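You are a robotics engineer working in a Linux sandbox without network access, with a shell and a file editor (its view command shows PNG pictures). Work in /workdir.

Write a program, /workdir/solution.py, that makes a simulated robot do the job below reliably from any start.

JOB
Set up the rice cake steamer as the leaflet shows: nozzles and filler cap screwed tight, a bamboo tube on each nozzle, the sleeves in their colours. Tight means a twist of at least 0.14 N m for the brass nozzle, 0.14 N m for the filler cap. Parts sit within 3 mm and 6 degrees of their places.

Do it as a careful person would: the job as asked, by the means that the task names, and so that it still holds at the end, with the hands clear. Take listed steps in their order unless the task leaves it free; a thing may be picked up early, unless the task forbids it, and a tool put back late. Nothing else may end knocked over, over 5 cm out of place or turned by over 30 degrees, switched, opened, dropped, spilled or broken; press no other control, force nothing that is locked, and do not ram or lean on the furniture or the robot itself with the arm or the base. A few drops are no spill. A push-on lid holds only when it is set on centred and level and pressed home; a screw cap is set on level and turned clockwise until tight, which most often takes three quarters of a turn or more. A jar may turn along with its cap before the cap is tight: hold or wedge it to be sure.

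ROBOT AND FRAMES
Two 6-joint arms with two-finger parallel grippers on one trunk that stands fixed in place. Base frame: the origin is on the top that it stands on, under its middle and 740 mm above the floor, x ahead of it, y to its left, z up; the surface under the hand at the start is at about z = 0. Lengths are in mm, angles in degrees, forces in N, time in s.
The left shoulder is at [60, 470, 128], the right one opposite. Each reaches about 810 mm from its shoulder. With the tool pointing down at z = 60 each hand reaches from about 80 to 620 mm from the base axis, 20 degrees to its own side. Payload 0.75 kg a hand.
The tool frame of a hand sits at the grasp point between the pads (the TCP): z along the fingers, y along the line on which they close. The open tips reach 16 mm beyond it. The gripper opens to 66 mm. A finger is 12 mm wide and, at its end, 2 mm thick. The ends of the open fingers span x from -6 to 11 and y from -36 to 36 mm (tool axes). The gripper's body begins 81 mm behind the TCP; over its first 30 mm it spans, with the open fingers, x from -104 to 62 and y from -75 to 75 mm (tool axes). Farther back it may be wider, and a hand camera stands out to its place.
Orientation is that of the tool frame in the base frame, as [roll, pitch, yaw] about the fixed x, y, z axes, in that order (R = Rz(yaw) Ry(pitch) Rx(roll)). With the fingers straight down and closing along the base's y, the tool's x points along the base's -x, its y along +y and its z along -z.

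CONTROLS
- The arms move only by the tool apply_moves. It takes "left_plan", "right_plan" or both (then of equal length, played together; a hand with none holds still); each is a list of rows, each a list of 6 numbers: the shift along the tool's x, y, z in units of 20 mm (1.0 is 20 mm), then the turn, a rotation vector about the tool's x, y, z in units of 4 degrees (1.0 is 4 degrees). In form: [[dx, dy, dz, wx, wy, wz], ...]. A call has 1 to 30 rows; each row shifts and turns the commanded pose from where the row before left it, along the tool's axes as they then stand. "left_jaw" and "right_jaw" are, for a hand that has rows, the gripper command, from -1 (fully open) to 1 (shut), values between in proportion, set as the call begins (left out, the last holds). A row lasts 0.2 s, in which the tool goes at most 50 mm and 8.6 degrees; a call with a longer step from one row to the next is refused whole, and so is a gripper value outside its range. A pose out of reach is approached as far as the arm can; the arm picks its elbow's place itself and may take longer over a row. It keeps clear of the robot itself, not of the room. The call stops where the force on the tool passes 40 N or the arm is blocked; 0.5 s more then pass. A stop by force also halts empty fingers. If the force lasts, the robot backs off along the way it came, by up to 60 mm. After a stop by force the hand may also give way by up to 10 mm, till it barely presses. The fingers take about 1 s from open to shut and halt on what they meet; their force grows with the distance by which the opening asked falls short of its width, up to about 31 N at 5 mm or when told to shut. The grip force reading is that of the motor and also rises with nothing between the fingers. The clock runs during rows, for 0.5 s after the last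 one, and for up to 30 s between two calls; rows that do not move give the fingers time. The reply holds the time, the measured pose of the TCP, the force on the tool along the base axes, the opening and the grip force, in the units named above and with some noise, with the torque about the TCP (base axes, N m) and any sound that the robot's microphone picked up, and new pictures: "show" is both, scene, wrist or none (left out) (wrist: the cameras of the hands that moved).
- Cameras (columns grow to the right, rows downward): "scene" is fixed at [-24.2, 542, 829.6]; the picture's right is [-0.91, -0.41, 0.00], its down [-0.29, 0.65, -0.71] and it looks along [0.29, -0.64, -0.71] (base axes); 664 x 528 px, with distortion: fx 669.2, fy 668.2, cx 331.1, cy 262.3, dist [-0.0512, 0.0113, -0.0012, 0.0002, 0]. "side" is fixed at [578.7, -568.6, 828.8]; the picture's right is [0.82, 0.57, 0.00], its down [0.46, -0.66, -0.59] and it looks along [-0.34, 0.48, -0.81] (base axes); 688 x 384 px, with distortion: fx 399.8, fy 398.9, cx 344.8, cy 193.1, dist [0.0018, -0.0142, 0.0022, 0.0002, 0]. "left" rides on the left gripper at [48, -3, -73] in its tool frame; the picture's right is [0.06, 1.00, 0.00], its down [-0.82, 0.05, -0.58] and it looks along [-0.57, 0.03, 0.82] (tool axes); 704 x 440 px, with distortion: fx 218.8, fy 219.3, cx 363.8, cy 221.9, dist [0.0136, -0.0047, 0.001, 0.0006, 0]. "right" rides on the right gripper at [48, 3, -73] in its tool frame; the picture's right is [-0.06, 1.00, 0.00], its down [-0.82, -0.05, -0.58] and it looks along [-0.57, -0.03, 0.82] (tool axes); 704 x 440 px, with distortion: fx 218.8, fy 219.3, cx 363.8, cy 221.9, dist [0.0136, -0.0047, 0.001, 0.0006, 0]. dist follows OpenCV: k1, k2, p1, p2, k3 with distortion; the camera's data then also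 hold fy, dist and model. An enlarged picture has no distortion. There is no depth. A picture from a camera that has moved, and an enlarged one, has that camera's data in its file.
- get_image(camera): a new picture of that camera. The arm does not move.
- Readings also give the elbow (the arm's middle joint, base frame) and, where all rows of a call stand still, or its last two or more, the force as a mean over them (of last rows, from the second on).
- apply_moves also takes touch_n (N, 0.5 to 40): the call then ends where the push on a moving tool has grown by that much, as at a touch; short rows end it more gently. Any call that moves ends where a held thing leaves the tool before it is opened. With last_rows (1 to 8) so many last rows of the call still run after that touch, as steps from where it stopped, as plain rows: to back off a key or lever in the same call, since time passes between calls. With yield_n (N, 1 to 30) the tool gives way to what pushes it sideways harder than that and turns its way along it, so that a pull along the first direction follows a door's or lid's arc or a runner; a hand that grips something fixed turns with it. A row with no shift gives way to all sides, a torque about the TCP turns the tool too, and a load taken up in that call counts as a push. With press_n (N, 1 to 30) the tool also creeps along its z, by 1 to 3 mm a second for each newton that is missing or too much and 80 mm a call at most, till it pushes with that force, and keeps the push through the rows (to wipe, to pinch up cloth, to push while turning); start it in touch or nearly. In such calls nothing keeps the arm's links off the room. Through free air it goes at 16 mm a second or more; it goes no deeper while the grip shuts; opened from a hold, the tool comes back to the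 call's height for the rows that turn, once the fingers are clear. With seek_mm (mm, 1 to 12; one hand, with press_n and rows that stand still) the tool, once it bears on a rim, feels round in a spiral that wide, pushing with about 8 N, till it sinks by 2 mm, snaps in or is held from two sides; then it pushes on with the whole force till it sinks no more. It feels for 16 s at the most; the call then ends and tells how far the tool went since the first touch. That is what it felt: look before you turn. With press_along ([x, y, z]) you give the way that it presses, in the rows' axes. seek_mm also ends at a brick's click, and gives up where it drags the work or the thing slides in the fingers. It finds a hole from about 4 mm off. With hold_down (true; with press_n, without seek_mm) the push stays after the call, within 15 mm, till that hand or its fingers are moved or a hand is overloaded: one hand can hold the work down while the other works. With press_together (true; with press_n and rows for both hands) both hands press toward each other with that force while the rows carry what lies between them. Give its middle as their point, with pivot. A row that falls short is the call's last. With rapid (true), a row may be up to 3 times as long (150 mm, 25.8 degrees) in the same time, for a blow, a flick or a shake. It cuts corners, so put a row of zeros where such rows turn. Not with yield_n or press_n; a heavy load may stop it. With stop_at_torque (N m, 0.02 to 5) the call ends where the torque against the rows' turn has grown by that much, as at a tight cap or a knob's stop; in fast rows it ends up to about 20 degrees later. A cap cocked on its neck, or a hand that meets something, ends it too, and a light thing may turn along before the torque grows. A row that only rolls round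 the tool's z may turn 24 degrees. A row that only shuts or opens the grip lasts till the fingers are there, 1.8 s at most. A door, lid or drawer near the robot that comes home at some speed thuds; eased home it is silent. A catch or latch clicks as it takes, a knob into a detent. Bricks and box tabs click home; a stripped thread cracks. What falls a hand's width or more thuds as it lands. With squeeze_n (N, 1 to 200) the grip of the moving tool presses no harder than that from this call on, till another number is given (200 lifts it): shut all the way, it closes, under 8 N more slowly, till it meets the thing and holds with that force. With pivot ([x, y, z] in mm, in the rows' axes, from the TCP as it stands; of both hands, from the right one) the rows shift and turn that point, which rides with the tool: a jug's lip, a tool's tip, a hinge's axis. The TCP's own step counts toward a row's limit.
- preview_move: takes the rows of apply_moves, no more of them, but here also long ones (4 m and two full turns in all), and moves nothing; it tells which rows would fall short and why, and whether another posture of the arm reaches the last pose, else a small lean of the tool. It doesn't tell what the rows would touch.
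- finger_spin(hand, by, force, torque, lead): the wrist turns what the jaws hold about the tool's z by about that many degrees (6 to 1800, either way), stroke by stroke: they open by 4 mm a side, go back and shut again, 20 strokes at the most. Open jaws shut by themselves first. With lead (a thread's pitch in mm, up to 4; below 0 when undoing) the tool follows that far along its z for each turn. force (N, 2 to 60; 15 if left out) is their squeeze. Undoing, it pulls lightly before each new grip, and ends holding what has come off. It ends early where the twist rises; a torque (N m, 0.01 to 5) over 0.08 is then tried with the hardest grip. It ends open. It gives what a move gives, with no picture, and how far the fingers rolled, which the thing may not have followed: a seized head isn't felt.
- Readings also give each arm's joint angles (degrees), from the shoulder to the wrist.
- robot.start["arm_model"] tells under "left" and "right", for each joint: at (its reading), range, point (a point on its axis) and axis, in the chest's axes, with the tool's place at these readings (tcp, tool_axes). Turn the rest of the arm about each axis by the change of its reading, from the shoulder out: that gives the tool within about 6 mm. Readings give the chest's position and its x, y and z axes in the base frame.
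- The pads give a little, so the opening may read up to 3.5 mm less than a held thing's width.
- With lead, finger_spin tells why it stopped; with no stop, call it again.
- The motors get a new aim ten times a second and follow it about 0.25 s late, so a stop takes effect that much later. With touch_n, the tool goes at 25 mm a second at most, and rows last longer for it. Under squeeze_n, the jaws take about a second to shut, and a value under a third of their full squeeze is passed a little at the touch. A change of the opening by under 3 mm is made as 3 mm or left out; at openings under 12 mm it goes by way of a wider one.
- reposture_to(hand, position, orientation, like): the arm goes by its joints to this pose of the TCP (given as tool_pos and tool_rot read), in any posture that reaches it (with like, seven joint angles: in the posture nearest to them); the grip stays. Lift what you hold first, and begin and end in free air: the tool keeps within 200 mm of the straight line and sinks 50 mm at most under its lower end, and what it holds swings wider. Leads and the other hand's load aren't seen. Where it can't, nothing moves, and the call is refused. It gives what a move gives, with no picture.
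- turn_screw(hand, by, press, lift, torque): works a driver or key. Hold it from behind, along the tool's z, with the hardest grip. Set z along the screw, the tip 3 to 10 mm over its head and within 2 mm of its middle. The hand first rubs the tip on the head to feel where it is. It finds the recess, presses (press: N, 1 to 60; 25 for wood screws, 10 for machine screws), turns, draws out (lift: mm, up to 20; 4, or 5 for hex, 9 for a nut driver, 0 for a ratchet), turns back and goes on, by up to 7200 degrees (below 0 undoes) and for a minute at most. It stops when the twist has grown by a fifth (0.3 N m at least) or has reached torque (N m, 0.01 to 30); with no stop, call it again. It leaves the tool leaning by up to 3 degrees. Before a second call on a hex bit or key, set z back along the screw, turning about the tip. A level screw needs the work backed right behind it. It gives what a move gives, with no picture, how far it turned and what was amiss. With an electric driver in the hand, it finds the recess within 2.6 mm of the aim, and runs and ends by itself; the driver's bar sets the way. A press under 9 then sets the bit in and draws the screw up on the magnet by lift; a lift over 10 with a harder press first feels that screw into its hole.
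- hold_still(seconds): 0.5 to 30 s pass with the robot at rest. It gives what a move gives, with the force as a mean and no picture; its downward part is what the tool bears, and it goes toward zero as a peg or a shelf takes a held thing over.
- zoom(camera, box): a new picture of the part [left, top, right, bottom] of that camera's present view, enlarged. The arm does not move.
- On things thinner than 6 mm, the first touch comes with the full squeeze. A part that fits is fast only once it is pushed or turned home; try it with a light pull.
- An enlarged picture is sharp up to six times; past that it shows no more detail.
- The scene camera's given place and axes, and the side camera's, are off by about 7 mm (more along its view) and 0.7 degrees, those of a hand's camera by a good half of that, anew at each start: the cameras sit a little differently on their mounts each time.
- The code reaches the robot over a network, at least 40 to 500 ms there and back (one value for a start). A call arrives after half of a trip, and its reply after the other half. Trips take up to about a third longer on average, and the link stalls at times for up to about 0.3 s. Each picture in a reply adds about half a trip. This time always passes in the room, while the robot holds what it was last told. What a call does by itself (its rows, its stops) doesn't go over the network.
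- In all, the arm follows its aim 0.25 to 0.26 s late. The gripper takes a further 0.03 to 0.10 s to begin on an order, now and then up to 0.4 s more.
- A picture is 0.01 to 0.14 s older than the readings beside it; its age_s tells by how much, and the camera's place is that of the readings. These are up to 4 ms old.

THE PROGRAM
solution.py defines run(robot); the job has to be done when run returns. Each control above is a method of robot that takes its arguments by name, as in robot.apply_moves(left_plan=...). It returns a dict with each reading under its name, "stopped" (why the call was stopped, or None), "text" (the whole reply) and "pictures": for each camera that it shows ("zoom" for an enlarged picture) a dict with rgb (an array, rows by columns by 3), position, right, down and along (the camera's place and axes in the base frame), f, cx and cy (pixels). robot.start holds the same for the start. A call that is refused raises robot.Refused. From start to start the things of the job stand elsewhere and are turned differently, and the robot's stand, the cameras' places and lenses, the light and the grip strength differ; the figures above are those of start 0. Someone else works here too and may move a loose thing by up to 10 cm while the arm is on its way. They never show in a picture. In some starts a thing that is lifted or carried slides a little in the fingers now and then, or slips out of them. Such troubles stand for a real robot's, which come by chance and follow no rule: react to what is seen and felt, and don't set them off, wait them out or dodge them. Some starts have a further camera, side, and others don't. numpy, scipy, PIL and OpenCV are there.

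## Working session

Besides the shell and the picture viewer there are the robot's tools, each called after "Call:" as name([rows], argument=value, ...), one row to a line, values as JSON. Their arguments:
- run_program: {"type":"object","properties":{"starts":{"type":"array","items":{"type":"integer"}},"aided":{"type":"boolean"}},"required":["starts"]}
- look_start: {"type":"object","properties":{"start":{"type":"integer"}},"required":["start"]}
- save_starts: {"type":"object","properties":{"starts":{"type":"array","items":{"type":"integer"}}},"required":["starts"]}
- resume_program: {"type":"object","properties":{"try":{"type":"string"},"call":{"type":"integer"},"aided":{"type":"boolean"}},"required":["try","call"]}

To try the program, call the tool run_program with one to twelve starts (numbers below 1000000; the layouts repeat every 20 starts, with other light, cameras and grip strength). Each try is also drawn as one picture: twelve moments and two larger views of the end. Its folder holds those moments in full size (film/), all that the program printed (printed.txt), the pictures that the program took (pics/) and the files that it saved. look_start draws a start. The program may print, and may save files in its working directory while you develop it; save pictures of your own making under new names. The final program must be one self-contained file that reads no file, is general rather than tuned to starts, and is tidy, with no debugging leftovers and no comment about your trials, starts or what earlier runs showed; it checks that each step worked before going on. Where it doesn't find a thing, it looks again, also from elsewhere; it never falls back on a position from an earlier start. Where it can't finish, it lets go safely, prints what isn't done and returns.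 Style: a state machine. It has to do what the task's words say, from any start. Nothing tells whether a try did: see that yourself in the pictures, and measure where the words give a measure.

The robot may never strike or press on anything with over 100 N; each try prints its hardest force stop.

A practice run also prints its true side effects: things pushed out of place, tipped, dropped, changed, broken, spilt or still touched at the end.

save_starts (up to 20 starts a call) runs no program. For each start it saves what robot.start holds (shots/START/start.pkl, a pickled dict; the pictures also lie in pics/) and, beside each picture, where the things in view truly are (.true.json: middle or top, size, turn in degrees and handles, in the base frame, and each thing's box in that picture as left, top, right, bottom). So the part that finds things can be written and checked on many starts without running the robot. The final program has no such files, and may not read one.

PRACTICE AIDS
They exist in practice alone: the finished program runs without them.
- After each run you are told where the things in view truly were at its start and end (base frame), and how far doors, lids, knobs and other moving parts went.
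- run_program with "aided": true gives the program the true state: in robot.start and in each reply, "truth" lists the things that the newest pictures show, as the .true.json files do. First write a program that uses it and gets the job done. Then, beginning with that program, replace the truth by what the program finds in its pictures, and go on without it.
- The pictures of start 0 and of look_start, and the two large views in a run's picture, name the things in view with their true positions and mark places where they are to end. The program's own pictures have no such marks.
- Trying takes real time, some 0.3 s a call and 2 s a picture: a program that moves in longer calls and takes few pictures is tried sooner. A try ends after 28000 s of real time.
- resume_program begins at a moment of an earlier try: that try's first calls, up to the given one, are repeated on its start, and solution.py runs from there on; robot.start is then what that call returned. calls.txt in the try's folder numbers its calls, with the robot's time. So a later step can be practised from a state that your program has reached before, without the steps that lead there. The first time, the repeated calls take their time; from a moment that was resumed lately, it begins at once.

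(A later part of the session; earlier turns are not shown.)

```bash
cd /workdir; cat src/30_shapes.py src/40_arm.py
```

```text
# ---------------------------------------------------------------- shapes of the things

# The boiler's frame stands on the table under its middle; x points away from the filler.
SITES = np.array([(13.5, 50.4, 0), (52.15, 0, 0), (13.5, -50.4, 0), (-48.15, 0, 0)])
FILLER = 3
STUD_TOP = 89.0
LID = Solid([(0, 77.2), (80.7, 77.2), (81.8, 76.3), (85.0, 69.6), (0, 69.5)])
STUD = Solid([(0, 89), (2.74, 89, BORE), (4.7, 89), (5, 88.5), (5, 86.5), (5.7, 86), (5.7, 78.6), (0, 78.6)], BRASS)
NECK = Solid([(0, 89), (7.8, 89, BORE), (9.8, 89), (10.7, 87.4), (10.7, 77.9), (0, 77.9)], BRASS)
BOILER_PIVOT = np.array([0, 0, 80.0])
BARE_BOILER = [(LID, np.zeros(3))] + [(NECK if site == FILLER else STUD, SITES[site]) for site in range(4)]

# The leaflet's drawing of the boiler from above, in the boiler's axes; how it leans and how high its middle is.
DRAWN_SITES = 0.595 * SITES
DRAWING = [(Solid([(0, 0.1), (radius, 0.1), (radius, 0), (0, 0)], kind), centre) for radius, kind, centre
           in zip((51, 11.1, 11.1, 11.1, 11.1), (DARK, ANY, ANY, ANY, DARK), [np.zeros(3), *DRAWN_SITES])]
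DRAWING_POSE = pose(about_y(-60 * DEG), (0, 0, 66))

# A part's frame lies in the middle of its foot.
SHAPES = {
    "cap": Solid([(0, 19.5), (17.8, 19.5, ANY), (18.6, 17.5), (18.6, 2), (18, 0), (0, 0)]),
    "nozzle": Solid([(0, 36.5), (4, 36.5, BORE), (8.8, 36.5, ANY), (10.6, 33.1), (10.6, 15.4), (14.9, 15.4, ANY),
                     (15.2, 14.4), (15.2, 0), (0, 0)]),
    "tube": Solid([(0, 110), (10.8, 110, RICE), (14.2, 110, ANY), (15.3, 107.8), (15.3, 37.6), (17.6, 37.5),
                   (17.6, 35.7), (15.3, 34.7), (15.3, 1), (14.3, 0), (0, 0)]),
    "sleeve": Solid([(17.5, 0), (16, 1.5), (16, 38.5), (17.5, 40), (18.9, 40), (20.4, 38.5), (20.4, 1.5), (18.9, 0),
                     (17.5, 0)], hollow=16),
    "stud": STUD,
    "neck": NECK,
}
# What there is of each kind and colour: how many, and the least and the most of their tint.
STOCK = {("cap", None): (1, (-0.6, -0.3), (0.35, 0.45)),
         ("nozzle", None): (3, (-0.15, 0.45), (0.6, 2.0)),
         ("tube", None): (3, (0.0, 0.05), (0.6, 0.95)),
         ("sleeve", "red"): (1, (0.65, -0.3), (1.6, 0.75)),
         ("sleeve", "yellow"): (1, (0.1, 0.85), (0.65, 2.0)),
         ("sleeve", "green"): (1, (-0.9, 0.25), (0.1, 1.2))}
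# How high a mounted part's foot stands, and how high it is when it meets what it goes on.
SEATS = {"cap": 77.7, "nozzle": 77.8, "tube": 93.4, "sleeve": 130.6}
RIMS = {"cap": STUD_TOP, "nozzle": STUD_TOP, "tube": 114.5, "sleeve": 203.4}
THREAD_START, THREAD_PITCH = 85.0, 2.0

# The hand, in the tool frame, with y counted outward from a pad.
PINCH = np.array([1.0, 0, 11.0])
FINGERTIPS = np.array([3.5, 0, 14.7])
FINGER_HULL = np.array([(8.8, 0, 14.7), (-1.7, 0, 14.7), (19, 4.5, -33), (19, 23, -33), (28, 5, -45), (28, 26, -47),
                        (-27, 5, -47), (-27, 26, -47), (-22, 23, -33), (26, 5, -66), (26, 26, -66), (-20, 5, -66)])
FINGER_EDGES = [((8.8, 0, 14.7), (-1.7, 0, 14.7), (0, -1, 0)), ((8.8, 0, 14.7), (11.4, 6, 1.7), (1, 0, 0.3)),
                ((-1.7, 0, 14.7), (-7.8, 1.8, -0.3), (0, -1, 0))]
# Spheres (x, y, z, radius) that fill a finger and the rest of the hand.
FINGER_SPHERES = np.array([(3.5, 1, 10, 5), (-3, 4, 0, 5), (6, 4, 0, 5), (-8, 8, -12, 7), (8, 8, -12, 7),
                           (-13, 12, -25, 9), (10, 12, -25, 9), (-16, 15, -43, 12), (16, 15, -45, 12),
                           (-9, 16, -62, 14), (9, 16, -62, 14)])
PALM_SPHERES = np.array([(x, y, -86, 17) for x in (-10, 10) for y in (-62, -37, -12, 12, 37, 62)]
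                        + [(52, 0, -81, 12), (32, 0, -87, 10), (-90, 8, -115, 27), (-90, -8, -115, 27),
                           (-55, 0, -125, 18), (-8, 0, -122, 36), (0, 0, -165, 38), (0, 0, -200, 42)])


def both_fingers(points, opening):
    """Points of one finger, for the left and the right one."""
    return [(np.asarray(points, float) + [0, opening / 2, 0]) * [1, side, 1] for side in (1, -1)]


def finger_wire(opening):
    starts, ends, outward = zip(*FINGER_EDGES)
    columns = both_fingers(starts, opening), both_fingers(ends, opening), both_fingers(outward, 0)
    return [(Wire(list(zip(*map(np.concatenate, columns)))), np.zeros(3))]
# ---------------------------------------------------------------- the arms

FULL_OPENING = 66.0
JOINT_STIFFNESS = np.array([200, 190, 260, 100, 170, 55]) * 1e3     # N mm for each radian
# A joint's friction, and the torque that holds it up besides: in N mm, and how they grow with each mm of reach.
JOINT_FRICTION = np.array([(380, 600, 1450, 110, 290, 40), (0, 3.65, 0, 0, 0, 0)])
JOINT_LOAD = np.array([(0, -300, -100, 0, 0, 0), (0, -0.55, 0, 0, 0, 0)])


class Link:
    """Makes the calls to the robot and keeps its newest readings."""

    def __init__(self, robot):
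        self.robot, self.readings = robot, robot.start

    def call(self, control, **arguments):
        try:
            reply = getattr(self.robot, control)(**arguments)
        except self.robot.Refused as refusal:
            raise Setback(f"{control} was refused: {refusal}") from None
        if "left_tool_pos" in reply:
            self.readings = reply
        return reply


class Arm:
    """One arm. Joint angles are as the motors read them; poses are true ones, by the calibrated errors."""

    def __init__(self, link, name):
        self.link, self.name = link, name
        self.side = 1 if name == "left" else -1
        self.shoulder = np.array([60.0, 470.0 * self.side, 128.0])
        right, along = unit(np.array([(0.059 * self.side, 0.9983, 0), (-0.5743, 0.034 * self.side, 0.8179)]))
        down = unit(np.cross(along, right))
        self.mount = pose(np.array([np.cross(down, along), down, along]).T, (47.7, -3.0 * self.side, -74.15))
        self.rest = joints_for(self.shoulder, pose(pointing(-self.side * 20 * DEG), (250, self.side * 400, 320)))
        self.lens = link.robot.start["pictures"][name]
        self.errors = np.zeros(15)      # joint offsets, twist of the camera on its mount, shift of the base
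        self.held = None

    def reading(self, name):
        return self.link.readings[f"{self.name}_{name}"]

    @property
    def opening(self):
        return self.reading("opening")

    @property
    def joints(self):
        roll, pitch, yaw = np.radians(self.reading("tool_rot"))
        tool = pose(about_z(yaw) @ about_y(pitch) @ turn([roll, 0, 0]), self.reading("tool_pos"))
        return joints_for(self.shoulder, tool)

    @property
    def tool(self):
        return self.chain(self.joints)[0]

    @property
    def aim(self):
        """Where the motors are told to go, going by the torques that they bring up."""
        joints, force = self.joints, np.array(self.reading("force"))
        tool, points, axes = chain(self.shoulder, joints)
        torques = np.r_[np.cross(axes, points[3] - points)[:3] @ force, axes[3:] @ self.reading("ft_torque") * 1e3]
        torques += np.cross(axes, tool[:3, 3] - points[3]) @ UP * max(0, force[2] - 7)
        return joints - torques / JOINT_STIFFNESS

    def lead(self, joints, way=0.0, force=0.0):
        """How far the aim has to be ahead of the joints to move them that way and to press down with the force."""
        tool, points, axes = chain(self.shoulder, joints)
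        reach = np.array([1, np.hypot(*((points[3] + tool[:3, 3]) / 2 - self.shoulder)[:2])])
        torques = reach @ JOINT_LOAD + reach @ JOINT_FRICTION * np.clip(way / (0.1 * DEG), -1, 1)
        return (torques - force * np.cross(axes, place(tool, PINCH) - points) @ UP) / JOINT_STIFFNESS

    @property
    def eye(self):
        """The camera's pose in the tool frame."""
        return nudge(self.errors[6:12], self.mount[:3, 3]) @ self.mount

    def chain(self, joints):
        return chain(self.shoulder + self.errors[12:], joints + self.errors[:6])

    def solve(self, tool):
        """Joint angles that put the tool at this pose, or None."""
        joints = joints_for(self.shoulder + self.errors[12:], tool) - self.errors[:6]
        return joints if (joints > JOINT_LOW).all() and (joints < JOINT_HIGH).all() else None

    def spheres(self, joints, opening):
        """Spheres that fill the hand, what it holds and the forearm."""
        tool, points, _ = self.chain(joints)
        centres = [*both_fingers(FINGER_SPHERES[:, :3], opening), PALM_SPHERES[:, :3]]
        radii = [FINGER_SPHERES[:, 3], FINGER_SPHERES[:, 3], PALM_SPHERES[:, 3]]
        forearm = np.c_[np.linspace(points[3], points[2], 6)[1:], np.full(5, 42.0)]
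        return np.r_[np.c_[place(tool, np.concatenate(centres)), np.concatenate(radii)], forearm]

    def picture(self, target=None, radius=0.0):
        """A picture from the hand's camera, enlarged to show this radius around the target."""
        width, height = self.lens["rgb"].shape[1::-1]
        if target is None:
            return self.view_of(self.link.call("get_image", camera=self.name)["pictures"][self.name])
        local = place(inverse(self.tool @ self.eye), target)
        depth = max(local[2], 20.0)
        rows = np.clip(self.lens["f"] * radius * np.linalg.norm(local) / depth ** 2, height / 12, height / 2)
        half = np.array([rows * width / height, rows])
        middle = np.array([self.lens["cx"], self.lens["cy"]]) + self.lens["f"] * local[:2] / depth
        middle = np.clip(middle, half, [width, height] - half)
        box = [int(round(edge)) for edge in np.r_[middle - half, middle + half]]
        return self.view_of(self.link.call("zoom", camera=self.name, box=box)["pictures"]["zoom"])

    def view_of(self, picture):
        view = View(picture)
        view.joints = joints_for(self.shoulder, view.pose @ inverse(self.mount))
        view.tool = self.chain(view.joints)[0]
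        view.pose = view.tool @ self.eye
        for finger in both_fingers(FINGER_HULL, self.opening):
            view.mask(place(view.tool, finger), 2 + view.f / 100)
        return view

    def rows_through(self, aims, pace):
        """The steps, as twists in tool axes, that take the motors' aim through these joint angles."""
        aims = [self.aim, *aims]
        rows, before = [], chain(self.shoulder, aims[0])[0]
        for start, end in zip(aims, aims[1:]):
            samples = [chain(self.shoulder, joints)[0] for joints in np.linspace(start, end, 7)]
            steps = np.array([twist_of(inverse(a) @ b) for a, b in zip(samples, samples[1:])]) * 6
            longest = max(np.linalg.norm(steps[:, 3:], axis=1).max() / 44,
                          np.linalg.norm(steps[:, :3], axis=1).max() / (8 * DEG))
            for joints in np.linspace(start, end, int(longest / pace) + 2)[1:]:
                after = chain(self.shoulder, joints)[0]
                rows.append(twist_of(inverse(before) @ after))
                before = after
        return rows

    def play(self, aims, pace=1.0, opening=None):
        """Takes the aim through these joint angles, and gives the arm time to come to rest."""
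        rows = self.rows_through(aims, pace) + [np.zeros(6)] * (2 if pace > 0.5 else 1)
        for first in range(0, len(rows), 30):
            self.send(rows[first:first + 30], opening)

    def send(self, twists, opening=None, **options):
        """One call with a row for each twist. Tells whether it ended at the torque asked for."""
        options[f"{self.name}_plan"] = [[*map(float, twist[3:] / 20), *map(float, twist[:3] / (4 * DEG))]
                                        for twist in twists]
        if opening is not None:
            options[f"{self.name}_jaw"] = float(np.clip(1 - 2 * opening / FULL_OPENING, -1, 1))
        stopped = self.link.call("apply_moves", **options)["stopped"]
        if stopped and not ("stop_at_torque" in options and "torque" in stopped):
            raise (Blocked if "force" in stopped else Setback)(f"the {self.name} arm {stopped.split(';')[0]}")
        return bool(stopped)

    def set_jaws(self, opening):
        self.send([np.zeros(6)], opening)

    def reach(self, tool):
        joints = self.solve(tool)
        if joints is None:
            raise Setback(f"out of the {self.name} arm's reach")
        return joints

    def above(self, tool, rise):
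        """Joint angles that put the tool this much higher, and nearer to the shoulder if it can't reach there."""
        back = unit((self.shoulder - tool[:3, 3]) * [1, 1, 0])
        for way in range(0, 120, 8):
            joints = self.solve(shift(*UP * rise + back * way) @ tool)
            if joints is not None and joints[2] > 33 * DEG:
                return joints
        raise Setback(f"out of the {self.name} arm's reach")

    def glide(self, goal, pace=0.15, force=0.0):
        """Moves in a straight line, with the aim ahead by the joints' play, and presses down there with this force."""
        start, joints = self.tool, self.joints
        twist = twist_of(goal @ inverse(start), start[:3, 3])
        count = int(np.linalg.norm(twist[3:]) / 20) + 1
        path = [joints] + [self.reach(nudge(twist * (i + 1) / count, start[:3, 3]) @ start) for i in range(count)]
        aims = [end + self.lead(end, end - before, force) for before, end in zip(path, path[1:])]
        take_up = [] if force else [joints + self.lead(joints, path[1] - joints)]
        self.play(take_up + aims, pace)

    def miss(self, goal, point):
        """How far a point that rides with the tool is from where the goal would put it."""
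        return place(self.tool, point) - place(goal, point)

    def settle(self, goal, point, tolerance, tries=6):
        """Comes down on the goal until that point lies within the tolerance of it, seen from above."""
        for _ in range(tries):
            self.glide(goal)
            miss = self.miss(goal, point)
            if np.hypot(*miss[:2]) < tolerance and abs(miss[2]) < 1.5:
                break

    def ease(self, force):
        """Only presses down with this force, and twists as before."""
        self.play([np.r_[(self.joints + self.lead(self.joints, force=force))[:5], self.aim[5]]], 0.5)

    def roll(self, angle, step, **options):
        """Turns about the tool's axis, following the thread if it holds something."""
        count = int(abs(angle) / step) + 1
        sink = THREAD_PITCH * angle / (2 * np.pi) if self.held else 0.0
        return self.send([np.array([0, 0, angle, 0, 0, sink]) / count] * count + [np.zeros(6)], **options)

    def twist(self):
        """The torque with which the wrist turns clockwise, in N m."""
        return -np.dot(self.reading("ft_torque"), chain(self.shoulder, self.joints)[0][:3, 2])

    def let_go(self, opening):
        """Stops pushing, but not twisting, and opens."""
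        self.ease(0.0)
        self.set_jaws(opening)


class Calibration:
    """Estimates an arm's errors and the boiler's place from sightings of the boiler and of the fingertips."""

    SPREAD = np.r_[np.array([1, 1, 1, 2.5, 3, 3]) * DEG, np.full(3, 0.4 * DEG), np.full(3, 5.0), np.full(3, 1.5)]
    FLOOR = np.diag(np.r_[np.full(3, 0.08 * DEG), np.full(3, 0.3)] ** 2)

    def __init__(self, arms, boiler):
        self.arms = arms
        self.place = np.r_[heading(boiler), boiler[:2, 3]]
        self.sightings = []     # (arm, joints, boiler's pose in the camera, covariance)
        self.fingertips = {}    # for each arm, their middle in the camera's frame
        self.covariance = np.diag(np.r_[self.SPREAD, self.SPREAD, 0.2, 20, 20] ** 2)

    @property
    def boiler(self):
        return pose(about_z(self.place[0]), (*self.place[1:], 0))

    def slopes(self, arm, joints):
        """How the boiler's seen twist, less its own, changes with each unknown."""
        tool, points, axes = arm.chain(joints)
        axes = np.r_[axes, tool[:3, :3].T]
        points = np.r_[points, [place(tool, arm.mount[:3, 3])] * 3]
        slopes, first = np.zeros((6, 33)), 15 * self.arms.index(arm)
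        slopes[:, first:first + 9] = np.c_[axes, np.cross(axes, place(self.boiler, BOILER_PIVOT) - points)].T
        slopes[3:, first + 9:first + 15] = np.c_[tool[:3, :3], np.eye(3)]
        slopes[2:5, 30:] = -np.eye(3)
        return slopes

    def mismatch(self, arm, joints, local):
        seen = arm.chain(joints)[0] @ arm.eye @ local
        return twist_of(seen @ inverse(self.boiler), place(self.boiler, BOILER_PIVOT))

    def doubt(self, arm, joints):
        """Covariance of where the boiler will appear from this posture."""
        slopes = self.slopes(arm, joints)
        return slopes @ self.covariance @ slopes.T + self.FLOOR

    def add_sighting(self, arm, view, fit):
        """Takes a fit of the boiler in, unless it contradicts the others."""
        axes = np.kron(np.eye(2), fit.pose[:3, :3])
        noise = axes @ np.linalg.inv(fit.information + 1e-6 * np.eye(6)) @ axes.T + self.FLOOR
        local = inverse(view.pose) @ fit.pose
        error = self.mismatch(arm, view.joints, local)
        if error @ np.linalg.solve(noise + self.doubt(arm, view.joints), error) > 50:
            return False
        self.sightings.append((arm, view.joints, local, noise))
        self.update()
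        return True

    def update(self):
        prior = np.r_[self.SPREAD, self.SPREAD, 1.0, 300, 300] ** -2.0
        for _ in range(4):
            normal, pull = np.diag(prior), prior * np.r_[self.arms[0].errors, self.arms[1].errors, np.zeros(3)]
            terms = [(self.slopes(arm, joints), self.mismatch(arm, joints, local), noise)
                     for arm, joints, local, noise in self.sightings]
            for arm, middle in self.fingertips.items():
                slopes, first = np.zeros((3, 33)), 15 * self.arms.index(arm)
                slopes[:, first + 6:first + 12] = np.c_[np.cross(np.eye(3), arm.eye[:3, :3] @ middle).T, np.eye(3)]
                terms.append((slopes, place(arm.eye, middle) - FINGERTIPS, 0.3 ** 2 * np.eye(3)))
            for slopes, error, noise in terms:
                weighted = slopes.T @ np.linalg.inv(noise)
                normal += weighted @ slopes
                pull += weighted @ error
            self.covariance = np.linalg.inv(normal)
            step = self.covariance @ pull
            for arm, part in zip(self.arms, (step[:15], step[15:30])):
                arm.errors = arm.errors - part
            self.place = self.place - step[30:]
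```

```bash
cd /workdir; cat src/50_scene.py src/60_eyes.py
```

```text
# ---------------------------------------------------------------- what stands where, and ways between it

# Upright columns (x, y, radius, top) that enclose the camera pole and the arms' bases.
FIXTURES = [(0, 0, 52, 50), (0, 0, 38, 105), (-25, 0, 35, 900)] + [
    (x, side * 470, radius, top) for side in (1, -1) for x, radius, top in ((60, 102, 22), (60, 65, 175), (-80, 62, 65))]
TABLE_SIDES = 600.0
LEAFLET_TOP, LOOSE_TOP, TRAY_TOP = 265.0, 115.0, 20.0


@dataclass(eq=False)
class Part:
    kind: str
    pose: np.ndarray
    colour: str = None
    site: int = None            # where on the boiler it sits
    seat: float = 0.0           # how high its foot is there
    fast: bool = False          # whether it was screwed tight, or pushed or slid all the way
    done: bool = False          # whether it was then seen in its place
    grip: np.ndarray = None     # its pose in the tool frame while it is held

    def __str__(self):
        return f"the {self.colour} sleeve" if self.colour else f"the {self.kind}"

    @property
    def shape(self):
        return SHAPES[self.kind]

    @property
    def body(self):
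        return [(self.shape, np.zeros(3))]

    @property
    def middle(self):
        return place(self.pose, UP * (self.shape.low + self.shape.high) / 2)

    @property
    def top(self):
        return max(column[3] for column in self.columns())

    def spheres(self, frame):
        """Spheres that stay within its ends and reach its widest radius."""
        shape = self.shape
        inset = min(shape.radius, shape.high / 2)
        axis = np.outer(np.linspace(inset, shape.high - inset, int(shape.high / 25) + 1), UP)
        centres = (axis[:, None] + circle(6) * (shape.radius - inset)).reshape(-1, 3)
        return np.c_[place(frame, centres), np.full(len(centres), inset)]

    def columns(self):
        if tilt(self.pose) < 10 * DEG:
            return [(*self.middle[:2], self.shape.radius, self.pose[2, 3] + self.shape.high)]
        return [(x, y, radius, z + radius) for x, y, z, radius in self.spheres(self.pose)]


class Scene:
    """The things found so far, and how near an arm comes to them."""

    def __init__(self, arms):
        self.arms = arms
        self.parts = []
        self.boiler = None
        self.boiler_origin = None   # where it stood before a hand moved it
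        self.boiler_astray = False  # whether it has to be looked for
        self.vacated = []           # level places from which parts were taken
        self.drawing = None         # pose of the leaflet's drawing from above
        self.floor = LEAFLET_TOP    # how high the things may be that have not been found
        self.last_seen = None       # where a missing part was
        self.random = np.random.default_rng(0)

    def nearest_arms(self, point):
        return sorted(self.arms, key=lambda arm: np.linalg.norm(point - arm.shoulder))

    def loose(self, kind, colour):
        return [part for part in self.parts if (part.kind, part.colour, part.site) == (kind, colour, None)]

    def missing(self):
        return [sort for sort, (count, *_) in STOCK.items()
                if sum((part.kind, part.colour) == sort for part in self.parts) < count]

    def forget(self, part):
        """Gives up a part's place: it has to be looked for."""
        self.parts.remove(part)
        self.last_seen, self.floor, part.site = part.middle, LOOSE_TOP, None

    def seat(self, site, kind):
        return self.boiler @ shift(*SITES[site] + UP * SEATS[kind])

    def mounted(self, site, kind=None):
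        return [part for part in self.parts if part.site is not None and part.site == site and kind in (None, part.kind)]

    def misfit(self, part):
        """How far a mounted part is from its place, as a share of what is allowed."""
        local = inverse(self.seat(part.site, part.kind)) @ part.pose
        middle = UP * part.shape.high / 2
        off = np.maximum(place(local, middle) - middle, [-np.inf, -np.inf, 0])
        return max(np.linalg.norm(off) / 3, tilt(local) / (6 * DEG))

    def boiler_body(self, without=None):
        """The boiler with what is mounted on it, but for one site."""
        body = BARE_BOILER[:1]
        for site, (stud, offset) in enumerate(BARE_BOILER[1:]):
            if site != without:
                body += [(part.shape, offset + UP * part.seat) for part in self.mounted(site)] or [(stud, offset)]
        return body

    def move_boiler(self, frame):
        for part in self.parts:
            if part.site is not None:
                part.pose = frame @ inverse(self.boiler) @ part.pose
        self.boiler = frame

    def columns(self, without=()):
        columns = list(FIXTURES)
        if self.boiler is not None:
            boiler = [(0, 0, 89, 78), (0, 84, 36, 66), (0, -84, 36, 66)]
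            boiler += [(x, y, stud.radius, STUD_TOP) for stud, (x, y, _) in BARE_BOILER[1:]]
            columns += [(*place(self.boiler, (x, y, 0))[:2], radius, top) for x, y, radius, top in boiler]
        for part in self.parts:
            if part.grip is None and part not in without:
                columns += part.columns()
        return np.array(columns, float)

    def gauge(self, arm, opening=None, without=(), alone=False, floor=None):
        """A function that tells the arm's least clearance at given joint angles; if alone, as if empty and by itself."""
        columns, floor = self.columns(without), self.floor if floor is None else floor
        other = self.arms[1 - self.arms.index(arm)]
        neighbour = other.spheres(other.rest if alone else other.joints, FULL_OPENING)
        opening = arm.opening if opening is None else opening

        def clearance(joints):
            spheres = arm.spheres(joints, opening)
            if arm.held and not alone:
                spheres = np.r_[arm.held.spheres(arm.chain(joints)[0] @ arm.held.grip), spheres]
            centres, radii = spheres[:, :3], spheres[:, 3]
            beside = np.linalg.norm(centres[:, None, :2] - columns[:, :2], axis=2) - columns[:, 2]
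            above = centres[:, 2:] - columns[:, 3]
            gaps = np.where((beside > 0) & (above > 0), np.hypot(beside, above), np.maximum(beside, above)).min(1)
            apart = (np.linalg.norm(centres[:, None] - neighbour[:, :3], axis=2) - neighbour[:, 3]).min(1) - 25
            gaps = np.min([gaps, apart, TABLE_SIDES - abs(centres[:, 1]), centres[:, 2] - floor], axis=0)
            if self.drawing is not None:
                before = place(inverse(self.drawing), centres)[:, 2]
                gaps = np.minimum(gaps, np.maximum(before, centres[:, 2] - LEAFLET_TOP) - 10)
            return (gaps - radii).min()

        return clearance

    def in_sight(self, arm, joints, points, without=()):
        """Which points the hand's camera would see from this posture: steeply, past the fingers and unscreened."""
        tool, links, _ = arm.chain(joints)
        camera = tool @ arm.eye
        x, y, depth = place(inverse(camera), points).T
        distance = np.linalg.norm(points - camera[:3, 3], axis=1)
        seen = ((abs(x) < 1.0 * depth) & (y < -0.08 * depth) & (y > -0.8 * depth) & (distance < 600)
                & (camera[2, 3] - points[:, 2] > 0.64 * distance))
        rays = points[seen, None] + np.linspace(0.01, 0.9, 22)[:, None] ** 1.5 * (camera[:3, 3] - points[seen, None])
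        columns, limbs = self.columns(without), np.linspace(links[1:3], links[2:4], 7).reshape(-1, 3)
        beside = np.linalg.norm(rays[:, :, None, :2] - columns[:, :2], axis=3) - columns[:, 2]
        seen[seen] = ~(((beside < 0) & (rays[:, :, 2:] < columns[:, 3]))
                       .any((1, 2)) | (np.linalg.norm(rays[:, :, None] - limbs, axis=3) < 38).any((1, 2)))
        return seen

    def route(self, arm, goal, margin=18.0):
        """Postures to pass through, the last of them the goal, that keep clear of everything."""
        clearance, start = self.gauge(arm), arm.joints
        reach = np.array([550, 550, 400, 250, 250, 110])

        def length(a, b):
            return np.linalg.norm((a - b) * reach)

        def free(a, b):
            stops = np.linspace(a, b, int(length(a, b) / 12) + 3)[1:-1]
            return all(clearance(joints) >= min(margin, *(gap + 0.08 * length(joints, end) for end, gap in ends))
                       for joints in self.random.permutation(stops))

        ends = [(end, clearance(end) - 2) for end in (start, goal)]
        if free(start, goal):
            return [goal]
        spread = np.array([0.25, 0.2, 0.2, 0.1, 0.15, 0.3])
        drawn_in = [np.r_[end[0], arm.rest[1:5], end[5]] for end in (start, goal, arm.rest)]
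        for scale in (0.5, 1.0, 2.0):
            stops = (start + self.random.random((150, 1)) * (goal - start)
                     + scale * (self.random.normal(size=(150, 6)) * spread + [0, -0.25, 0, 0, 0.15, 0]))
            stops = [stop for stop in np.clip(stops, JOINT_LOW, JOINT_HIGH) if clearance(stop) > margin]
            stops = sorted(stops, key=lambda stop: length(start, stop) + length(stop, goal))[:60] + drawn_in
            outward = [stop for stop in stops if free(start, stop)]
            inward = [stop for stop in stops if free(stop, goal)]
            ways = sorted(itertools.product(outward, inward),
                          key=lambda way: length(start, way[0]) + length(*way) + length(way[1], goal))
            for first, second in ways[:40]:
                if first is second:
                    return [first, goal]
                if free(first, second):
                    return [first, second, goal]
        raise Setback(f"no clear way for the {arm.name} arm")

    def travel(self, arm, goal, pace=1.0, opening=None):
        arm.play(self.route(arm, goal), pace, opening)

    def park(self, arm):
        if abs(arm.joints - arm.rest).max() > 5 * DEG:
            self.travel(arm, arm.rest, 0.7 if arm.held else 1.0)

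    def make_way(self, arm):
        self.park(self.arms[1 - self.arms.index(arm)])
# ---------------------------------------------------------------- finding the things

SIGHTLINE = about_y(-14 * DEG) @ UP     # along which the hand's camera sees well past the fingers, in tool axes
SQUARE = 48.0


def squares(xs, ys):
    """The middles of the squares that tile a stretch of the table."""
    return np.array(list(itertools.product(np.arange(*xs, SQUARE), np.arange(*ys, SQUARE), [0.0])))


def tint(rgb):
    """Red against green and green against blue, whatever the brightness."""
    return -np.diff(np.log(np.asarray(rgb) + 4.0))


def level(frame):
    """The boiler's frame set upright on the table, its lid staying where it is."""
    return pose(about_z(heading(frame)), place(frame, BOILER_PIVOT) * [1, 1, 0])


def fit_boiler(view, body, guess, reach, yaws):
    """Fits the lid, then the fittings on it, turned by any of these angles, and then the whole."""
    give = [0.08, 0.08, 0.05, 15, 15, 15]
    lid = locate(view, body[:1], [guess], give, reach, pivot=BOILER_PIVOT, level=False)
    spun = [aligned(lid.pose, guess) @ pose(about_z(yaw * DEG)) for yaw in yaws]
    fits = matches(view, body[1:], spun, give, 10, pivot=BOILER_PIVOT, count=5)
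    return best_of([refine(view, body, fit.pose, give, pivot=BOILER_PIVOT) for fit in fits[:2]])


class Eyes:
    """Finds the things in the hands' pictures and keeps the scene up to date."""

    def __init__(self, scene):
        self.scene = scene

    def screens(self, without=(), mounted=True):
        """The parts, which may hide what is looked at."""
        poses = {arm.held: arm.tool @ arm.held.grip for arm in self.scene.arms if arm.held}
        return [(part.shape, poses.get(part, part.pose)) for part in self.scene.parts
                if (mounted or part.site is None) and part not in without]

    def vantages(self, arm, target, distances, step=20):
        """Postures from which the camera looks at the target from these distances."""
        clearance, found = self.scene.gauge(arm, FULL_OPENING, alone=True), []
        for azimuth, lean, distance in itertools.product(range(0, 360, step), (-10, 5, 20, 35), distances):
            rotation = pointing(azimuth * DEG, lean * DEG)
            joints = arm.solve(pose(rotation, target - rotation @ (arm.eye[:3, 3] + distance * SIGHTLINE)))
            if joints is not None and strain(joints) < 3.5 and clearance(joints) > 28:
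                found.append(joints)
        return found

    def go_and_see(self, arm, vantages, merit=lambda joints: 0.0):
        """Goes to the best of the vantages, the length of the way counting against it."""
        if not vantages:
            raise Setback(f"no vantage for the {arm.name} arm")
        start = arm.joints
        self.scene.make_way(arm)
        self.scene.travel(arm, max(vantages, key=lambda joints: merit(joints) - abs(joints - start).max()),
                          opening=None if arm.held else FULL_OPENING)

    def overviews(self, arms, targets):
        """Whole pictures from above these points, with the arms that took them."""
        for arm, target in itertools.product(arms, np.array(targets, float)):
            vantages = self.vantages(arm, target, (420, 480))
            if vantages:
                self.go_and_see(arm, vantages, lambda joints: -strain(joints))
                yield arm, arm.picture()

    def find_leaflet(self):
        """Finds the leaflet by its drawing of the boiler from above."""
        guesses = [shift(*square) @ DRAWING_POSE for square in squares((300, 750), (-450, 400))]
        give = [0.12, 0.05, 0.08, 15, 15, 15]
        for arm, view in self.overviews(self.scene.arms[::-1], [(480, -150, 60), (420, -300, 60), (480, 100, 60)]):
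            for rough in matches(view, DRAWING, guesses, give, SQUARE / 2)[:2]:
                near = arm.picture(rough.pose[:3, 3], 85)
                fit = locate(near, DRAWING, [rough.pose], give, 12, level=False)
                if fit.score > 0.65:
                    self.scene.drawing, self.scene.floor = fit.pose, LOOSE_TOP
                    return self.read_drawing(near, fit.pose)
        raise Setback("the leaflet is not to be seen")

    @staticmethod
    def read_drawing(view, frame):
        """The colour of the sleeve at each site: of the three rings the reddest, the greenest and the other."""
        rings = [place(frame, centre + 10.2 * circle(24)) for centre in DRAWN_SITES[:FILLER]]
        redness = [tint(np.median(view.colours(view.project(ring)), axis=0))[0] for ring in rings]
        return [("green", "yellow", "red")[rank] for rank in np.argsort(np.argsort(redness))]

    def find_boiler(self):
        """Finds the boiler, wherever it stands and however it is turned."""
        guesses = [shift(*square) for square in squares((100, 520), (-300, 320))]
        give, body = [0.06, 0.06, 0.1, 15, 15, 15], self.scene.boiler_body()
        for arm, view in self.overviews(self.scene.arms[::-1], [(270, -30, 80), (200, -100, 80), (300, 120, 80)]):
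            for rough in matches(view, body[:1], guesses, give, SQUARE / 2, pivot=BOILER_PIVOT)[:2]:
                near = arm.picture(place(rough.pose, BOILER_PIVOT), 125)
                fit = fit_boiler(near, body, rough.pose, 20, range(0, 360, 5))
                if fit.score > 0.7:
                    self.scene.boiler_astray = False
                    return self.scene.move_boiler(level(fit.pose))
        raise Setback("the boiler is not to be seen")

    def calibrate(self, arm, calibration):
        """Looks at the fingertips, and at the boiler from the postures that tell most about the arm's errors."""
        looks, failed = 0, []

        def merit(joints):
            return (np.linalg.slogdet(calibration.doubt(arm, joints))[1]
                    - 9 * sum(abs(joints - other).max() < 0.3 for other in failed))

        while looks < 5 or arm not in calibration.fingertips:
            if len(failed) > 3 or looks > 8:
                raise Setback(f"the {arm.name} arm could not be calibrated")
            middle = place(self.scene.boiler, BOILER_PIVOT)
            self.go_and_see(arm, self.vantages(arm, middle, (210, 270)), merit)
            if arm not in calibration.fingertips:
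                self.sight_fingertips(arm, calibration)
            doubt = np.sqrt(np.diag(calibration.doubt(arm, arm.joints))[3:].max())
            view = arm.picture(middle, 130 if doubt > 3 else 100)
            fit = fit_boiler(view, BARE_BOILER, self.scene.boiler, min(60, 8 + 3 * doubt), (-6, -3, 0, 3, 6))
            if fit.score > 0.7 and calibration.add_sighting(arm, view, fit):
                self.scene.boiler, looks = calibration.boiler, looks + 1
            else:
                failed.append(arm.joints)

    @staticmethod
    def sight_fingertips(arm, calibration):
        view = arm.picture(place(arm.tool, FINGERTIPS), 62)
        view.pose, view.masked[:] = arm.mount, 0
        guesses = [shift(*arm.mount[:3, 2] * depth) for depth in (-10, -5, 0, 5, 10)]
        fit = locate(view, finger_wire(arm.opening), guesses, [0.003] * 3 + [5] * 3, 13,
                     pivot=FINGERTIPS, level=False, count=8)
        if fit.score > 0.75:
            calibration.fingertips[arm] = place(inverse(arm.mount) @ fit.pose, FINGERTIPS)
            calibration.update()

    def search(self):
        """Looks over the table, first where the missing parts are likeliest, till none is missing."""
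        scene, table = self.scene, squares((-70, 560), (-528, 540))
        columns = scene.columns(scene.parts)
        free = (np.linalg.norm(table[:, None, :2] - columns[:, :2], axis=2) > columns[:, 2]).all(1)
        table = table[free & (place(inverse(scene.drawing), table)[:, 2] > 0)]
        centre, spread = (scene.boiler[:3, 3], 300) if scene.last_seen is None else (scene.last_seen, 100)
        chances = np.exp(-np.linalg.norm((table - centre)[:, :2], axis=1) / spread)
        targets = [*itertools.product((40, 220, 400), (-380, -190, 0, 190, 380), [20.0]), centre * [1, 1, 0]]
        stops = [(arm, joints, scene.in_sight(arm, joints, table + 20 * UP)) for arm in scene.arms
                 for target in targets if target[1] * arm.side > -100
                 for joints in self.vantages(arm, np.array(target), (400,), step=45)]
        for _ in range(min(16, len(stops))):
            if not scene.missing():
                break
            starts = {arm: arm.joints for arm in scene.arms}
            arm, joints, seen = stops.pop(np.argmax([chances @ seen / (3 + abs(joints - starts[arm]).max())
                                                     for arm, joints, seen in stops]))
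            self.go_and_see(arm, [joints])
            view = arm.picture(place(arm.tool @ arm.eye, (0, -140, 400)), 220)
            self.spot_parts(arm, view, table[view.shows(view.project(table + 20 * UP))])
            chances[seen] *= 0.15
        if scene.missing():
            raise Setback("not to be seen: " + ", ".join(str(Part(kind, None, colour)) for kind, colour in scene.missing()))
        scene.floor = TRAY_TOP

    def spot_parts(self, arm, view, spots):
        """Adds the missing parts that show at these spots and still look right when enlarged."""
        give, guesses = [0.003, 0.003, 0.001, 10, 10, 2], [shift(*spot + 2 * UP) for spot in spots]
        found = [(fit, Part(kind, fit.pose)) for kind in {kind for kind, _ in self.scene.missing()}
                 for fit in matches(view, [(SHAPES[kind], np.zeros(3))], guesses, give, SQUARE / 2, count=14)]
        for rough, part in sorted(found, key=lambda entry: -entry[0].score):
            if rough.score > 0.68 and self.is_missing(view, part):
                near = arm.picture(part.middle, part.shape.high / 2 + 25)
                fit = locate(near, part.body, [part.pose], give, 8, self.screens())
                part.pose = upright(fit.pose)
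                if fit.score > 0.7 and self.is_missing(near, part):
                    self.scene.parts.append(part)

    def is_missing(self, view, part):
        """Whether a part stands free and is coloured like a missing one. It is given that one's colour."""
        if any(np.linalg.norm((other.middle - part.middle)[:2]) < 28 for other in self.scene.parts):
            return False
        seen = tint(colour_of(view, part.shape, part.pose, self.screens()))
        for kind, colour in self.scene.missing():
            _, least, most = STOCK[kind, colour]
            if kind == part.kind and (seen > least).all() and (seen < most).all():
                part.colour = colour
                return True
        return False

    def sight(self, arm, part, reach):
        """Finds a loose part exactly, within reach of where it was last seen."""
        view = arm.picture(part.middle, part.shape.high / 2 + 10 + reach)
        fit = locate(view, part.body, [part.pose], [0.003, 0.003, 0.001, 20, 20, 0.7], reach, self.screens([part]))
        if fit.score < 0.55 or np.linalg.norm(fit.pose[:3, 3] - part.pose[:3, 3]) > 1.5 * reach:
            self.scene.forget(part)
            raise Setback(f"{part} is not where it was")
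        part.pose = upright(fit.pose)

    def sight_boiler(self, arm, site=None):
        """Finds the boiler exactly, going by all but what is at the site. Returns the picture."""
        scene = self.scene
        tallest = max([part.top for part in scene.parts if part.site is not None] + [STUD_TOP])
        view = arm.picture(place(scene.boiler, UP * (20 + 0.6 * tallest)), 75 + tallest / 3)
        screens = self.screens(mounted=False) + [(part.shape, part.pose) for part in scene.mounted(site)]
        arguments = view, scene.boiler_body(site)
        give = [0.004, 0.004, 0.02, 4, 4, 1.5]
        fit = refine(*arguments, level(scene.boiler), give, screens, BOILER_PIVOT)
        for enough, yaws in ((0.8, range(-6, 7, 3)), (0.7, range(-36, 37, 4))):
            if fit.score < enough:
                spun = [level(scene.boiler) @ pose(about_z(yaw * DEG)) for yaw in yaws]
                fit = best_of([fit, locate(*arguments, spun, give, 20, screens, BOILER_PIVOT, count=5)])
        if fit.score < 0.58:
            scene.boiler_astray = True
            raise Setback("the boiler is not where it was")
        scene.move_boiler(fit.pose)
        return view

    def sight_held(self, arm):
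        """Measures how the part lies in the fingers."""
        part, pivot = arm.held, UP * pinch_height(arm.held.grip)
        view = arm.picture(place(arm.tool @ part.grip, UP * min(part.shape.high / 2, 25)), part.shape.high / 2 + 24)
        guess, give = view.tool @ part.grip, [0.006, 0.04, 0.001, 3, 1, 3]
        fit = refine(view, part.body, guess, give, pivot=pivot, reaches=(16, 10, 7, 5, 3, 2))
        for enough, swings, sinks in ((0.8, range(-20, 21, 5), (-7, 0)), (0.6, range(-48, 49, 6), (-28, -14, 0))):
            if fit.score < enough:
                slid = [guess @ nudge(np.array([0, swing * DEG, 0, 0, 0, 0]), pivot) @ shift(0, 0, sink)
                        for swing in swings for sink in sinks]
                fit = best_of([fit, locate(view, part.body, slid, give, 9, pivot=pivot, level=False, count=8)])
        if fit.score < 0.5:
            raise Setback(f"{part} is not to be made out in the fingers")
        part.grip = aligned(inverse(view.tool) @ fit.pose, part.grip)

    def sight_seat(self, arm, site, kind):
        """The pose at which a part of this kind will sit at the site, as seen from close by."""
        below = max(self.scene.mounted(site), key=lambda part: part.seat, default=None)
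        shape, foot = (below.shape, below.seat) if below else (NECK if site == FILLER else STUD, 0.0)
        guess = below.pose if kind == "sleeve" else self.scene.boiler @ shift(*SITES[site] + UP * foot)
        view = arm.picture(place(guess, UP * (shape.high - 10)), 45 if kind == "sleeve" else 25)
        give = 0.015 if kind == "sleeve" else 0.001
        fit = refine(view, [(shape, np.zeros(3))], guess, [give, give, 0.001, 1, 1, 0.5], self.screens([below]),
                     UP * shape.low, (12, 8, 5, 3, 2))
        return (fit.pose if fit.score > 0.5 else guess) @ shift(0, 0, SEATS[kind] - foot)

    def follow(self, arm, part):
        """Finds a part on the boiler from between the fingers; the boiler has moved as that part has."""
        view = arm.picture(part.middle, part.shape.high / 2 + 22)
        fit = locate(view, part.body, [part.pose], [0.003, 0.003, 0.001, 4, 4, 0.5], 6, self.screens([part]))
        if fit.score < 0.45:
            raise Setback(f"{part} is not to be made out on the boiler")
        moved = shift(*(fit.pose - part.pose)[:2, 3], 0)
        frame = moved @ part.pose
        self.scene.move_boiler(moved @ self.scene.boiler)
        part.pose = frame

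    def inspect(self, arm, part):
        """Measures from aside how a part sits on the boiler, and a sleeve's tube too. Returns what was measured."""
        scene, height = self.scene, part.shape.high
        marks = place(part.pose, np.outer([max(0.1 * height, 92 - part.seat), height], UP))

        def merit(joints):
            sightline = unit(place(arm.chain(joints)[0], arm.eye[:3, 3]) - part.middle)
            return (2 * scene.in_sight(arm, joints, marks, scene.mounted(part.site)).sum()
                    - 8 * max(0, sightline[2] - 0.8) - 0.3 * strain(joints))

        between = (part.middle + place(scene.boiler, BOILER_PIVOT)) / 2
        self.go_and_see(arm, self.vantages(arm, between, (200, 250)), merit)
        view = self.sight_boiler(arm, part.site)
        parts = [*scene.mounted(part.site, "tube"), part] if part.kind == "sleeve" else [part]
        for each in parts:
            self.measure(view, each)
        return parts

    def measure(self, view, part):
        scene, screens = self.scene, self.screens([part])
        seat = scene.seat(part.site, part.kind)
        if part.kind == "sleeve":
            tube = scene.mounted(part.site, "tube")[0]
            seat = tube.pose @ shift(0, 0, SEATS["sleeve"] - SEATS["tube"])
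        fit = best_of([])
        for height in np.arange(0, RIMS[part.kind] - SEATS[part.kind], 3.0):
            fit = best_of([fit, refine(view, part.body, seat @ shift(0, 0, height), [0.05, 0.05, 0.001, 0.7, 0.7, 3],
                                       screens, 10 * UP)])
            if fit.score > 0.8 and height > 0:
                break
        if fit.score < 0.5:
            for other in scene.mounted(part.site):
                if other.seat >= part.seat:
                    scene.forget(other)
            raise Setback(f"{part} is not on the boiler")
        part.pose, part.seat = fit.pose, (inverse(scene.boiler) @ fit.pose)[2, 3]
```

```bash
cd /workdir; cat src/70_hands.py
```

```text
# ---------------------------------------------------------------- handling the parts

# How high above its foot a part is pinched, and how wide it is there.
HOLDS = {"cap": (12.0, 37.0), "nozzle": (10.5, 31.0), "tube": (45.0, 30.0), "sleeve": (30.0, 40.0),
         "stud": (84.5, 11.0), "neck": (84.5, 21.0)}
TUBE_TOP_HOLD = 98.0
DEPTHS = {"cap": 4.0, "nozzle": 4.0, "tube": 4.0, "sleeve": 12.0}      # how far a part goes on by its own weight
JAW_ROOM = 15.0
ROLL_RANGE = 162 * DEG
SNUG = 0.115            # N m as the wrist reads it, its own friction included
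SURELY_TIGHT = 0.14 + 0.13
MOST_PUSH = 31.0        # N


def grip_for(kind, lean, height=None):
    """A part's pose in the tool frame when the tool leans by this much from the part's axis."""
    rotation = pointing(0, lean)
    return inverse(pose(rotation, UP * (height or HOLDS[kind][0]) - rotation @ PINCH))


def pinch_height(grip):
    return place(inverse(grip), PINCH)[2]


def is_like(grip, other, distance, angle):
    change = inverse(other) @ grip
    return np.linalg.norm(twist_of(change, UP * pinch_height(grip))[3:]) < distance and tilt(change) < angle


@dataclass
class Stance:
    """A way for an arm to hold a part at some place; the lower the cost the better."""
    cost: float
    frame: np.ndarray       # the part's pose, spun about its axis to suit the hand
    grip: np.ndarray

    @property
    def tool(self):
        return self.frame @ inverse(self.grip)


class Hands:
    """Takes parts, puts them down, and screws, pushes or slides them home."""

    def __init__(self, scene, eyes):
        self.scene, self.eyes = scene, eyes

    def stance(self, arm, part, frame, grip, rise, without=(), pushing=False):
        """The best way to come straight down by rise to where the hand holds the part at this frame, or None."""
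        clearance = self.scene.gauge(arm, HOLDS[part.kind][1] + JAW_ROOM, [part, *without], alone=True, floor=-5)
        stances = []
        for spin in np.arange(0, 360, 15) * DEG:
            spun = frame @ pose(about_z(spin))
            tool = spun @ inverse(grip)
            postures = [arm.solve(shift(0, 0, z) @ tool) for z in np.linspace(0, rise, int(rise / 25) + 2)]
            if any(joints is None for joints in postures):
                continue
            gap = min(map(clearance, postures))
            if gap > 1.5:
                askew = np.sin(heading(tool @ pose(pointing(0).T)) - postures[0][0]) ** 2
                stances.append(Stance(max(map(strain, postures)) + 12 / gap + pushing * 2 * askew, spun, grip))
        return min(stances, key=lambda stance: stance.cost, default=None)

    def approach(self, arm, part, stance):
        """Brings the open fingers down around a part and shuts them."""
        clear = max(other.top for other in [part, *self.scene.mounted(part.site)]) - place(stance.tool, PINCH)[2] + 14

        def tool():
            return aligned(part.pose, stance.frame) @ inverse(stance.grip)

        self.scene.make_way(arm)
        self.scene.travel(arm, arm.above(stance.tool, clear + 35), opening=HOLDS[part.kind][1] + JAW_ROOM)
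        if part.site is None:
            self.eyes.sight(arm, part, 22)
        arm.settle(shift(0, 0, clear) @ tool(), PINCH, 2.5)
        if part.site is None:
            self.eyes.sight(arm, part, 3)
        else:
            self.eyes.follow(arm, part)
        arm.glide(shift(0, 0, 7) @ tool(), 0.25)
        arm.settle(tool(), PINCH, 1.2, tries=3)
        self.grasp(arm, part, aligned(part.pose, stance.frame))

    @staticmethod
    def has_hold(arm):
        arm.set_jaws(0)
        return abs(arm.opening - HOLDS[arm.held.kind][1]) < 4

    def grasp(self, arm, part, frame):
        arm.held, part.grip = part, inverse(arm.tool) @ frame
        if not self.has_hold(arm):
            raise Setback(f"the fingers missed {part}")
        part.grip = inverse(arm.tool) @ frame
        part.grip[1, 3] -= place(part.grip, UP * pinch_height(part.grip))[1]

    def lift(self, arm):
        tool = arm.tool
        for z in (4, 10, 18):
            arm.glide(shift(0, 0, z) @ tool, 0.1)
        arm.play([arm.above(tool, 45)], 0.3)

    def release(self, arm):
        part = arm.held
        part.pose, part.grip, arm.held = arm.tool @ part.grip, None, None
        arm.let_go(HOLDS[part.kind][1] + JAW_ROOM)

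    def withdraw(self, arm):
        """Rises straight up till the hand, and what it holds, is clear."""
        clearance, tool = self.scene.gauge(arm), arm.tool
        postures = itertools.takewhile(lambda joints: joints is not None,
                                       (arm.solve(shift(0, 0, z) @ tool) for z in range(0, 150, 6)))
        rise = 6 * np.argmax([min(11, round(clearance(joints))) for joints in postures] or [0])
        if rise > 12:
            arm.glide(shift(0, 0, 8) @ tool)
        if rise:
            arm.glide(shift(0, 0, rise) @ tool, 0.3)

    def get_clear(self, arm):
        """Frees the hand after a setback. It keeps hold only of a part that is not on the boiler."""
        part = arm.held
        if part and (part.site is not None or not self.has_hold(arm)):
            self.release(arm)
            if part.site is None:
                self.scene.forget(part)
        self.withdraw(arm)

    def hover(self, arm, stance, rise):
        """Brings the held part over its place."""
        self.scene.make_way(arm)
        self.scene.travel(arm, arm.above(stance.tool, rise + 50), pace=0.7)
        self.check_grip(arm, stance)

    def check_grip(self, arm, stance):
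        self.eyes.sight_held(arm)
        if not is_like(arm.held.grip, stance.grip, 5, 6 * DEG):
            raise Setback(f"{arm.held} slid in the fingers")

    def put_down(self, arm, stance):
        part, frame = arm.held, stance.frame
        arm.glide(shift(0, 0, 22) @ frame @ inverse(part.grip), 0.3)
        self.check_grip(arm, stance)
        tool = frame @ inverse(part.grip)
        arm.settle(shift(0, 0, 6) @ tool, part.grip[:3, 3], 2.0)
        arm.glide(tool, 0.1)
        arm.glide(tool, 0.1, force=7.0)
        self.release(arm)
        part.pose = pose(None, (*part.pose[:2, 3], frame[2, 3]))
        self.withdraw(arm)

    def enter(self, arm, stance):
        """Lowers the held part along the seat's axis till its foot is past the rim of what it goes on."""
        part = arm.held
        rim, depth = RIMS[part.kind] - SEATS[part.kind], DEPTHS[part.kind]

        def tool(height):
            return stance.frame @ shift(0, 0, height) @ inverse(part.grip)

        arm.glide(tool(rim + 15), 0.3)
        self.check_grip(arm, stance)
        arm.glide(tool(rim + 8))
        arm.settle(tool(rim + 3), part.grip[:3, 3], 0.7)
        arm.glide(tool(rim - depth), 0.08)
        for sideways in [np.zeros(3), *1.5 * circle(6)]:
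            arm.glide(shift(*sideways) @ tool(rim - depth), 0.08, force=4.0)
            if arm.miss(tool(rim - depth), part.grip[:3, 3])[2] < 0.6 * depth:
                return
        raise Setback(f"{part} did not go on")

    def regrip(self, arm, part):
        """Lets go of a part that is being screwed on, turns the wrist back, and grips the part squarely again."""
        self.leave(arm, part)
        grip = grip_for(part.kind, 0)
        if tilt(arm.tool @ grip) > 3 * DEG:
            arm.glide(aligned(part.pose, arm.tool @ grip) @ inverse(grip))
        arm.roll(-ROLL_RANGE - arm.joints[5], 24 * DEG)
        self.eyes.follow(arm, part)
        frame = aligned(part.pose, arm.tool @ grip)
        arm.settle(frame @ inverse(grip), PINCH, 1.0, tries=3)
        self.grasp(arm, part, frame)

    def leave(self, arm, part):
        self.release(arm)
        part.pose = self.scene.boiler @ shift(*SITES[part.site] + UP * part.seat)

    def screw(self, arm, part):
        """Turns the held part, stroke by stroke, till it is tight."""
        if not is_like(part.grip, grip_for(part.kind, 0), 2.5, 2.5 * DEG):
            self.regrip(arm, part)
        twist = 0.0
        for _ in range(12):
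            if arm.joints[5] > ROLL_RANGE - 25 * DEG:
                self.regrip(arm, part)
            arm.ease(5.0)
            start = arm.joints[5]
            if twist > SNUG or arm.roll(ROLL_RANGE - start, 12 * DEG, stop_at_torque=0.13) or arm.twist() > SNUG:
                twist = self.tighten(arm)
            part.seat = max(SEATS[part.kind], part.seat - THREAD_PITCH * (arm.joints[5] - start) / (2 * np.pi))
            if twist > SURELY_TIGHT:
                return self.leave(arm, part)
        raise Setback(f"{part} does not get tight")

    @staticmethod
    def tighten(arm):
        """Turns on in small steps till the part is tight, runs free, or the wrist is at its end. Returns the twist."""
        twists, twist = [0.0, 0.0], 0.0
        while twist <= SURELY_TIGHT and arm.joints[5] < ROLL_RANGE + 6 * DEG:
            if len(twists) > (40 if twist > SNUG else 8):
                break
            arm.roll((1.5 if twists[-1] > 0.2 else 3.0) * DEG, 4 * DEG)
            twists.append(arm.twist())
            twist = np.median(twists[-3:])
        return twist

    def push(self, arm, part, seat):
        """Presses the held tube straight down with a growing force, till it goes no farther."""
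        force, enough, still = 9.0, 22.0, 0
        with suppress(Blocked):
            for _ in range(30):
                height = place(inverse(seat), (arm.tool @ part.grip)[:3, 3])[2]
                goal = seat @ shift(0, 0, height) @ inverse(part.grip)
                arm.glide(goal, force=force)
                sunk = -arm.miss(goal, PINCH)[2]
                if sunk > 1 or height > 1.5 or part.fast:
                    enough = min(MOST_PUSH, max(enough, force + 6))
                still = still + 1 if sunk < 0.6 and force >= enough else 0
                if still == 2:
                    break
                force = min(enough, force + (3.0 if sunk < 2 else 1.0))
        self.leave_home(arm, part)

    def straighten(self, arm, part, seat):
        """Brings the top of the held tube over its foot."""
        arm.settle(seat @ inverse(part.grip), PINCH, 0.6, tries=4)
        self.leave_home(arm, part)

    def slide(self, arm, part, seat):
        """Takes the held sleeve down its tube to the collar."""
        height = place(inverse(seat), (arm.tool @ part.grip)[:3, 3])[2]
        for z in np.linspace(height, 0, int(abs(height) / 15) + 2)[1:]:
            arm.glide(seat @ shift(0, 0, z) @ inverse(part.grip))
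        arm.glide(seat @ inverse(part.grip), force=7.0)
        self.leave_home(arm, part)

    def leave_home(self, arm, part):
        part.seat = SEATS[part.kind]
        self.leave(arm, part)

    def tow(self, arm, way):
        """Pulls the boiler along the table by the held stud."""
        start = arm.tool
        for share in (0.3, 0.6, 1.0):
            arm.glide(shift(*way * share) @ start, 0.06)
        self.scene.move_boiler(shift(*(arm.tool - start)[:2, 3], 0) @ self.scene.boiler)
        self.release(arm)
        self.withdraw(arm)
```

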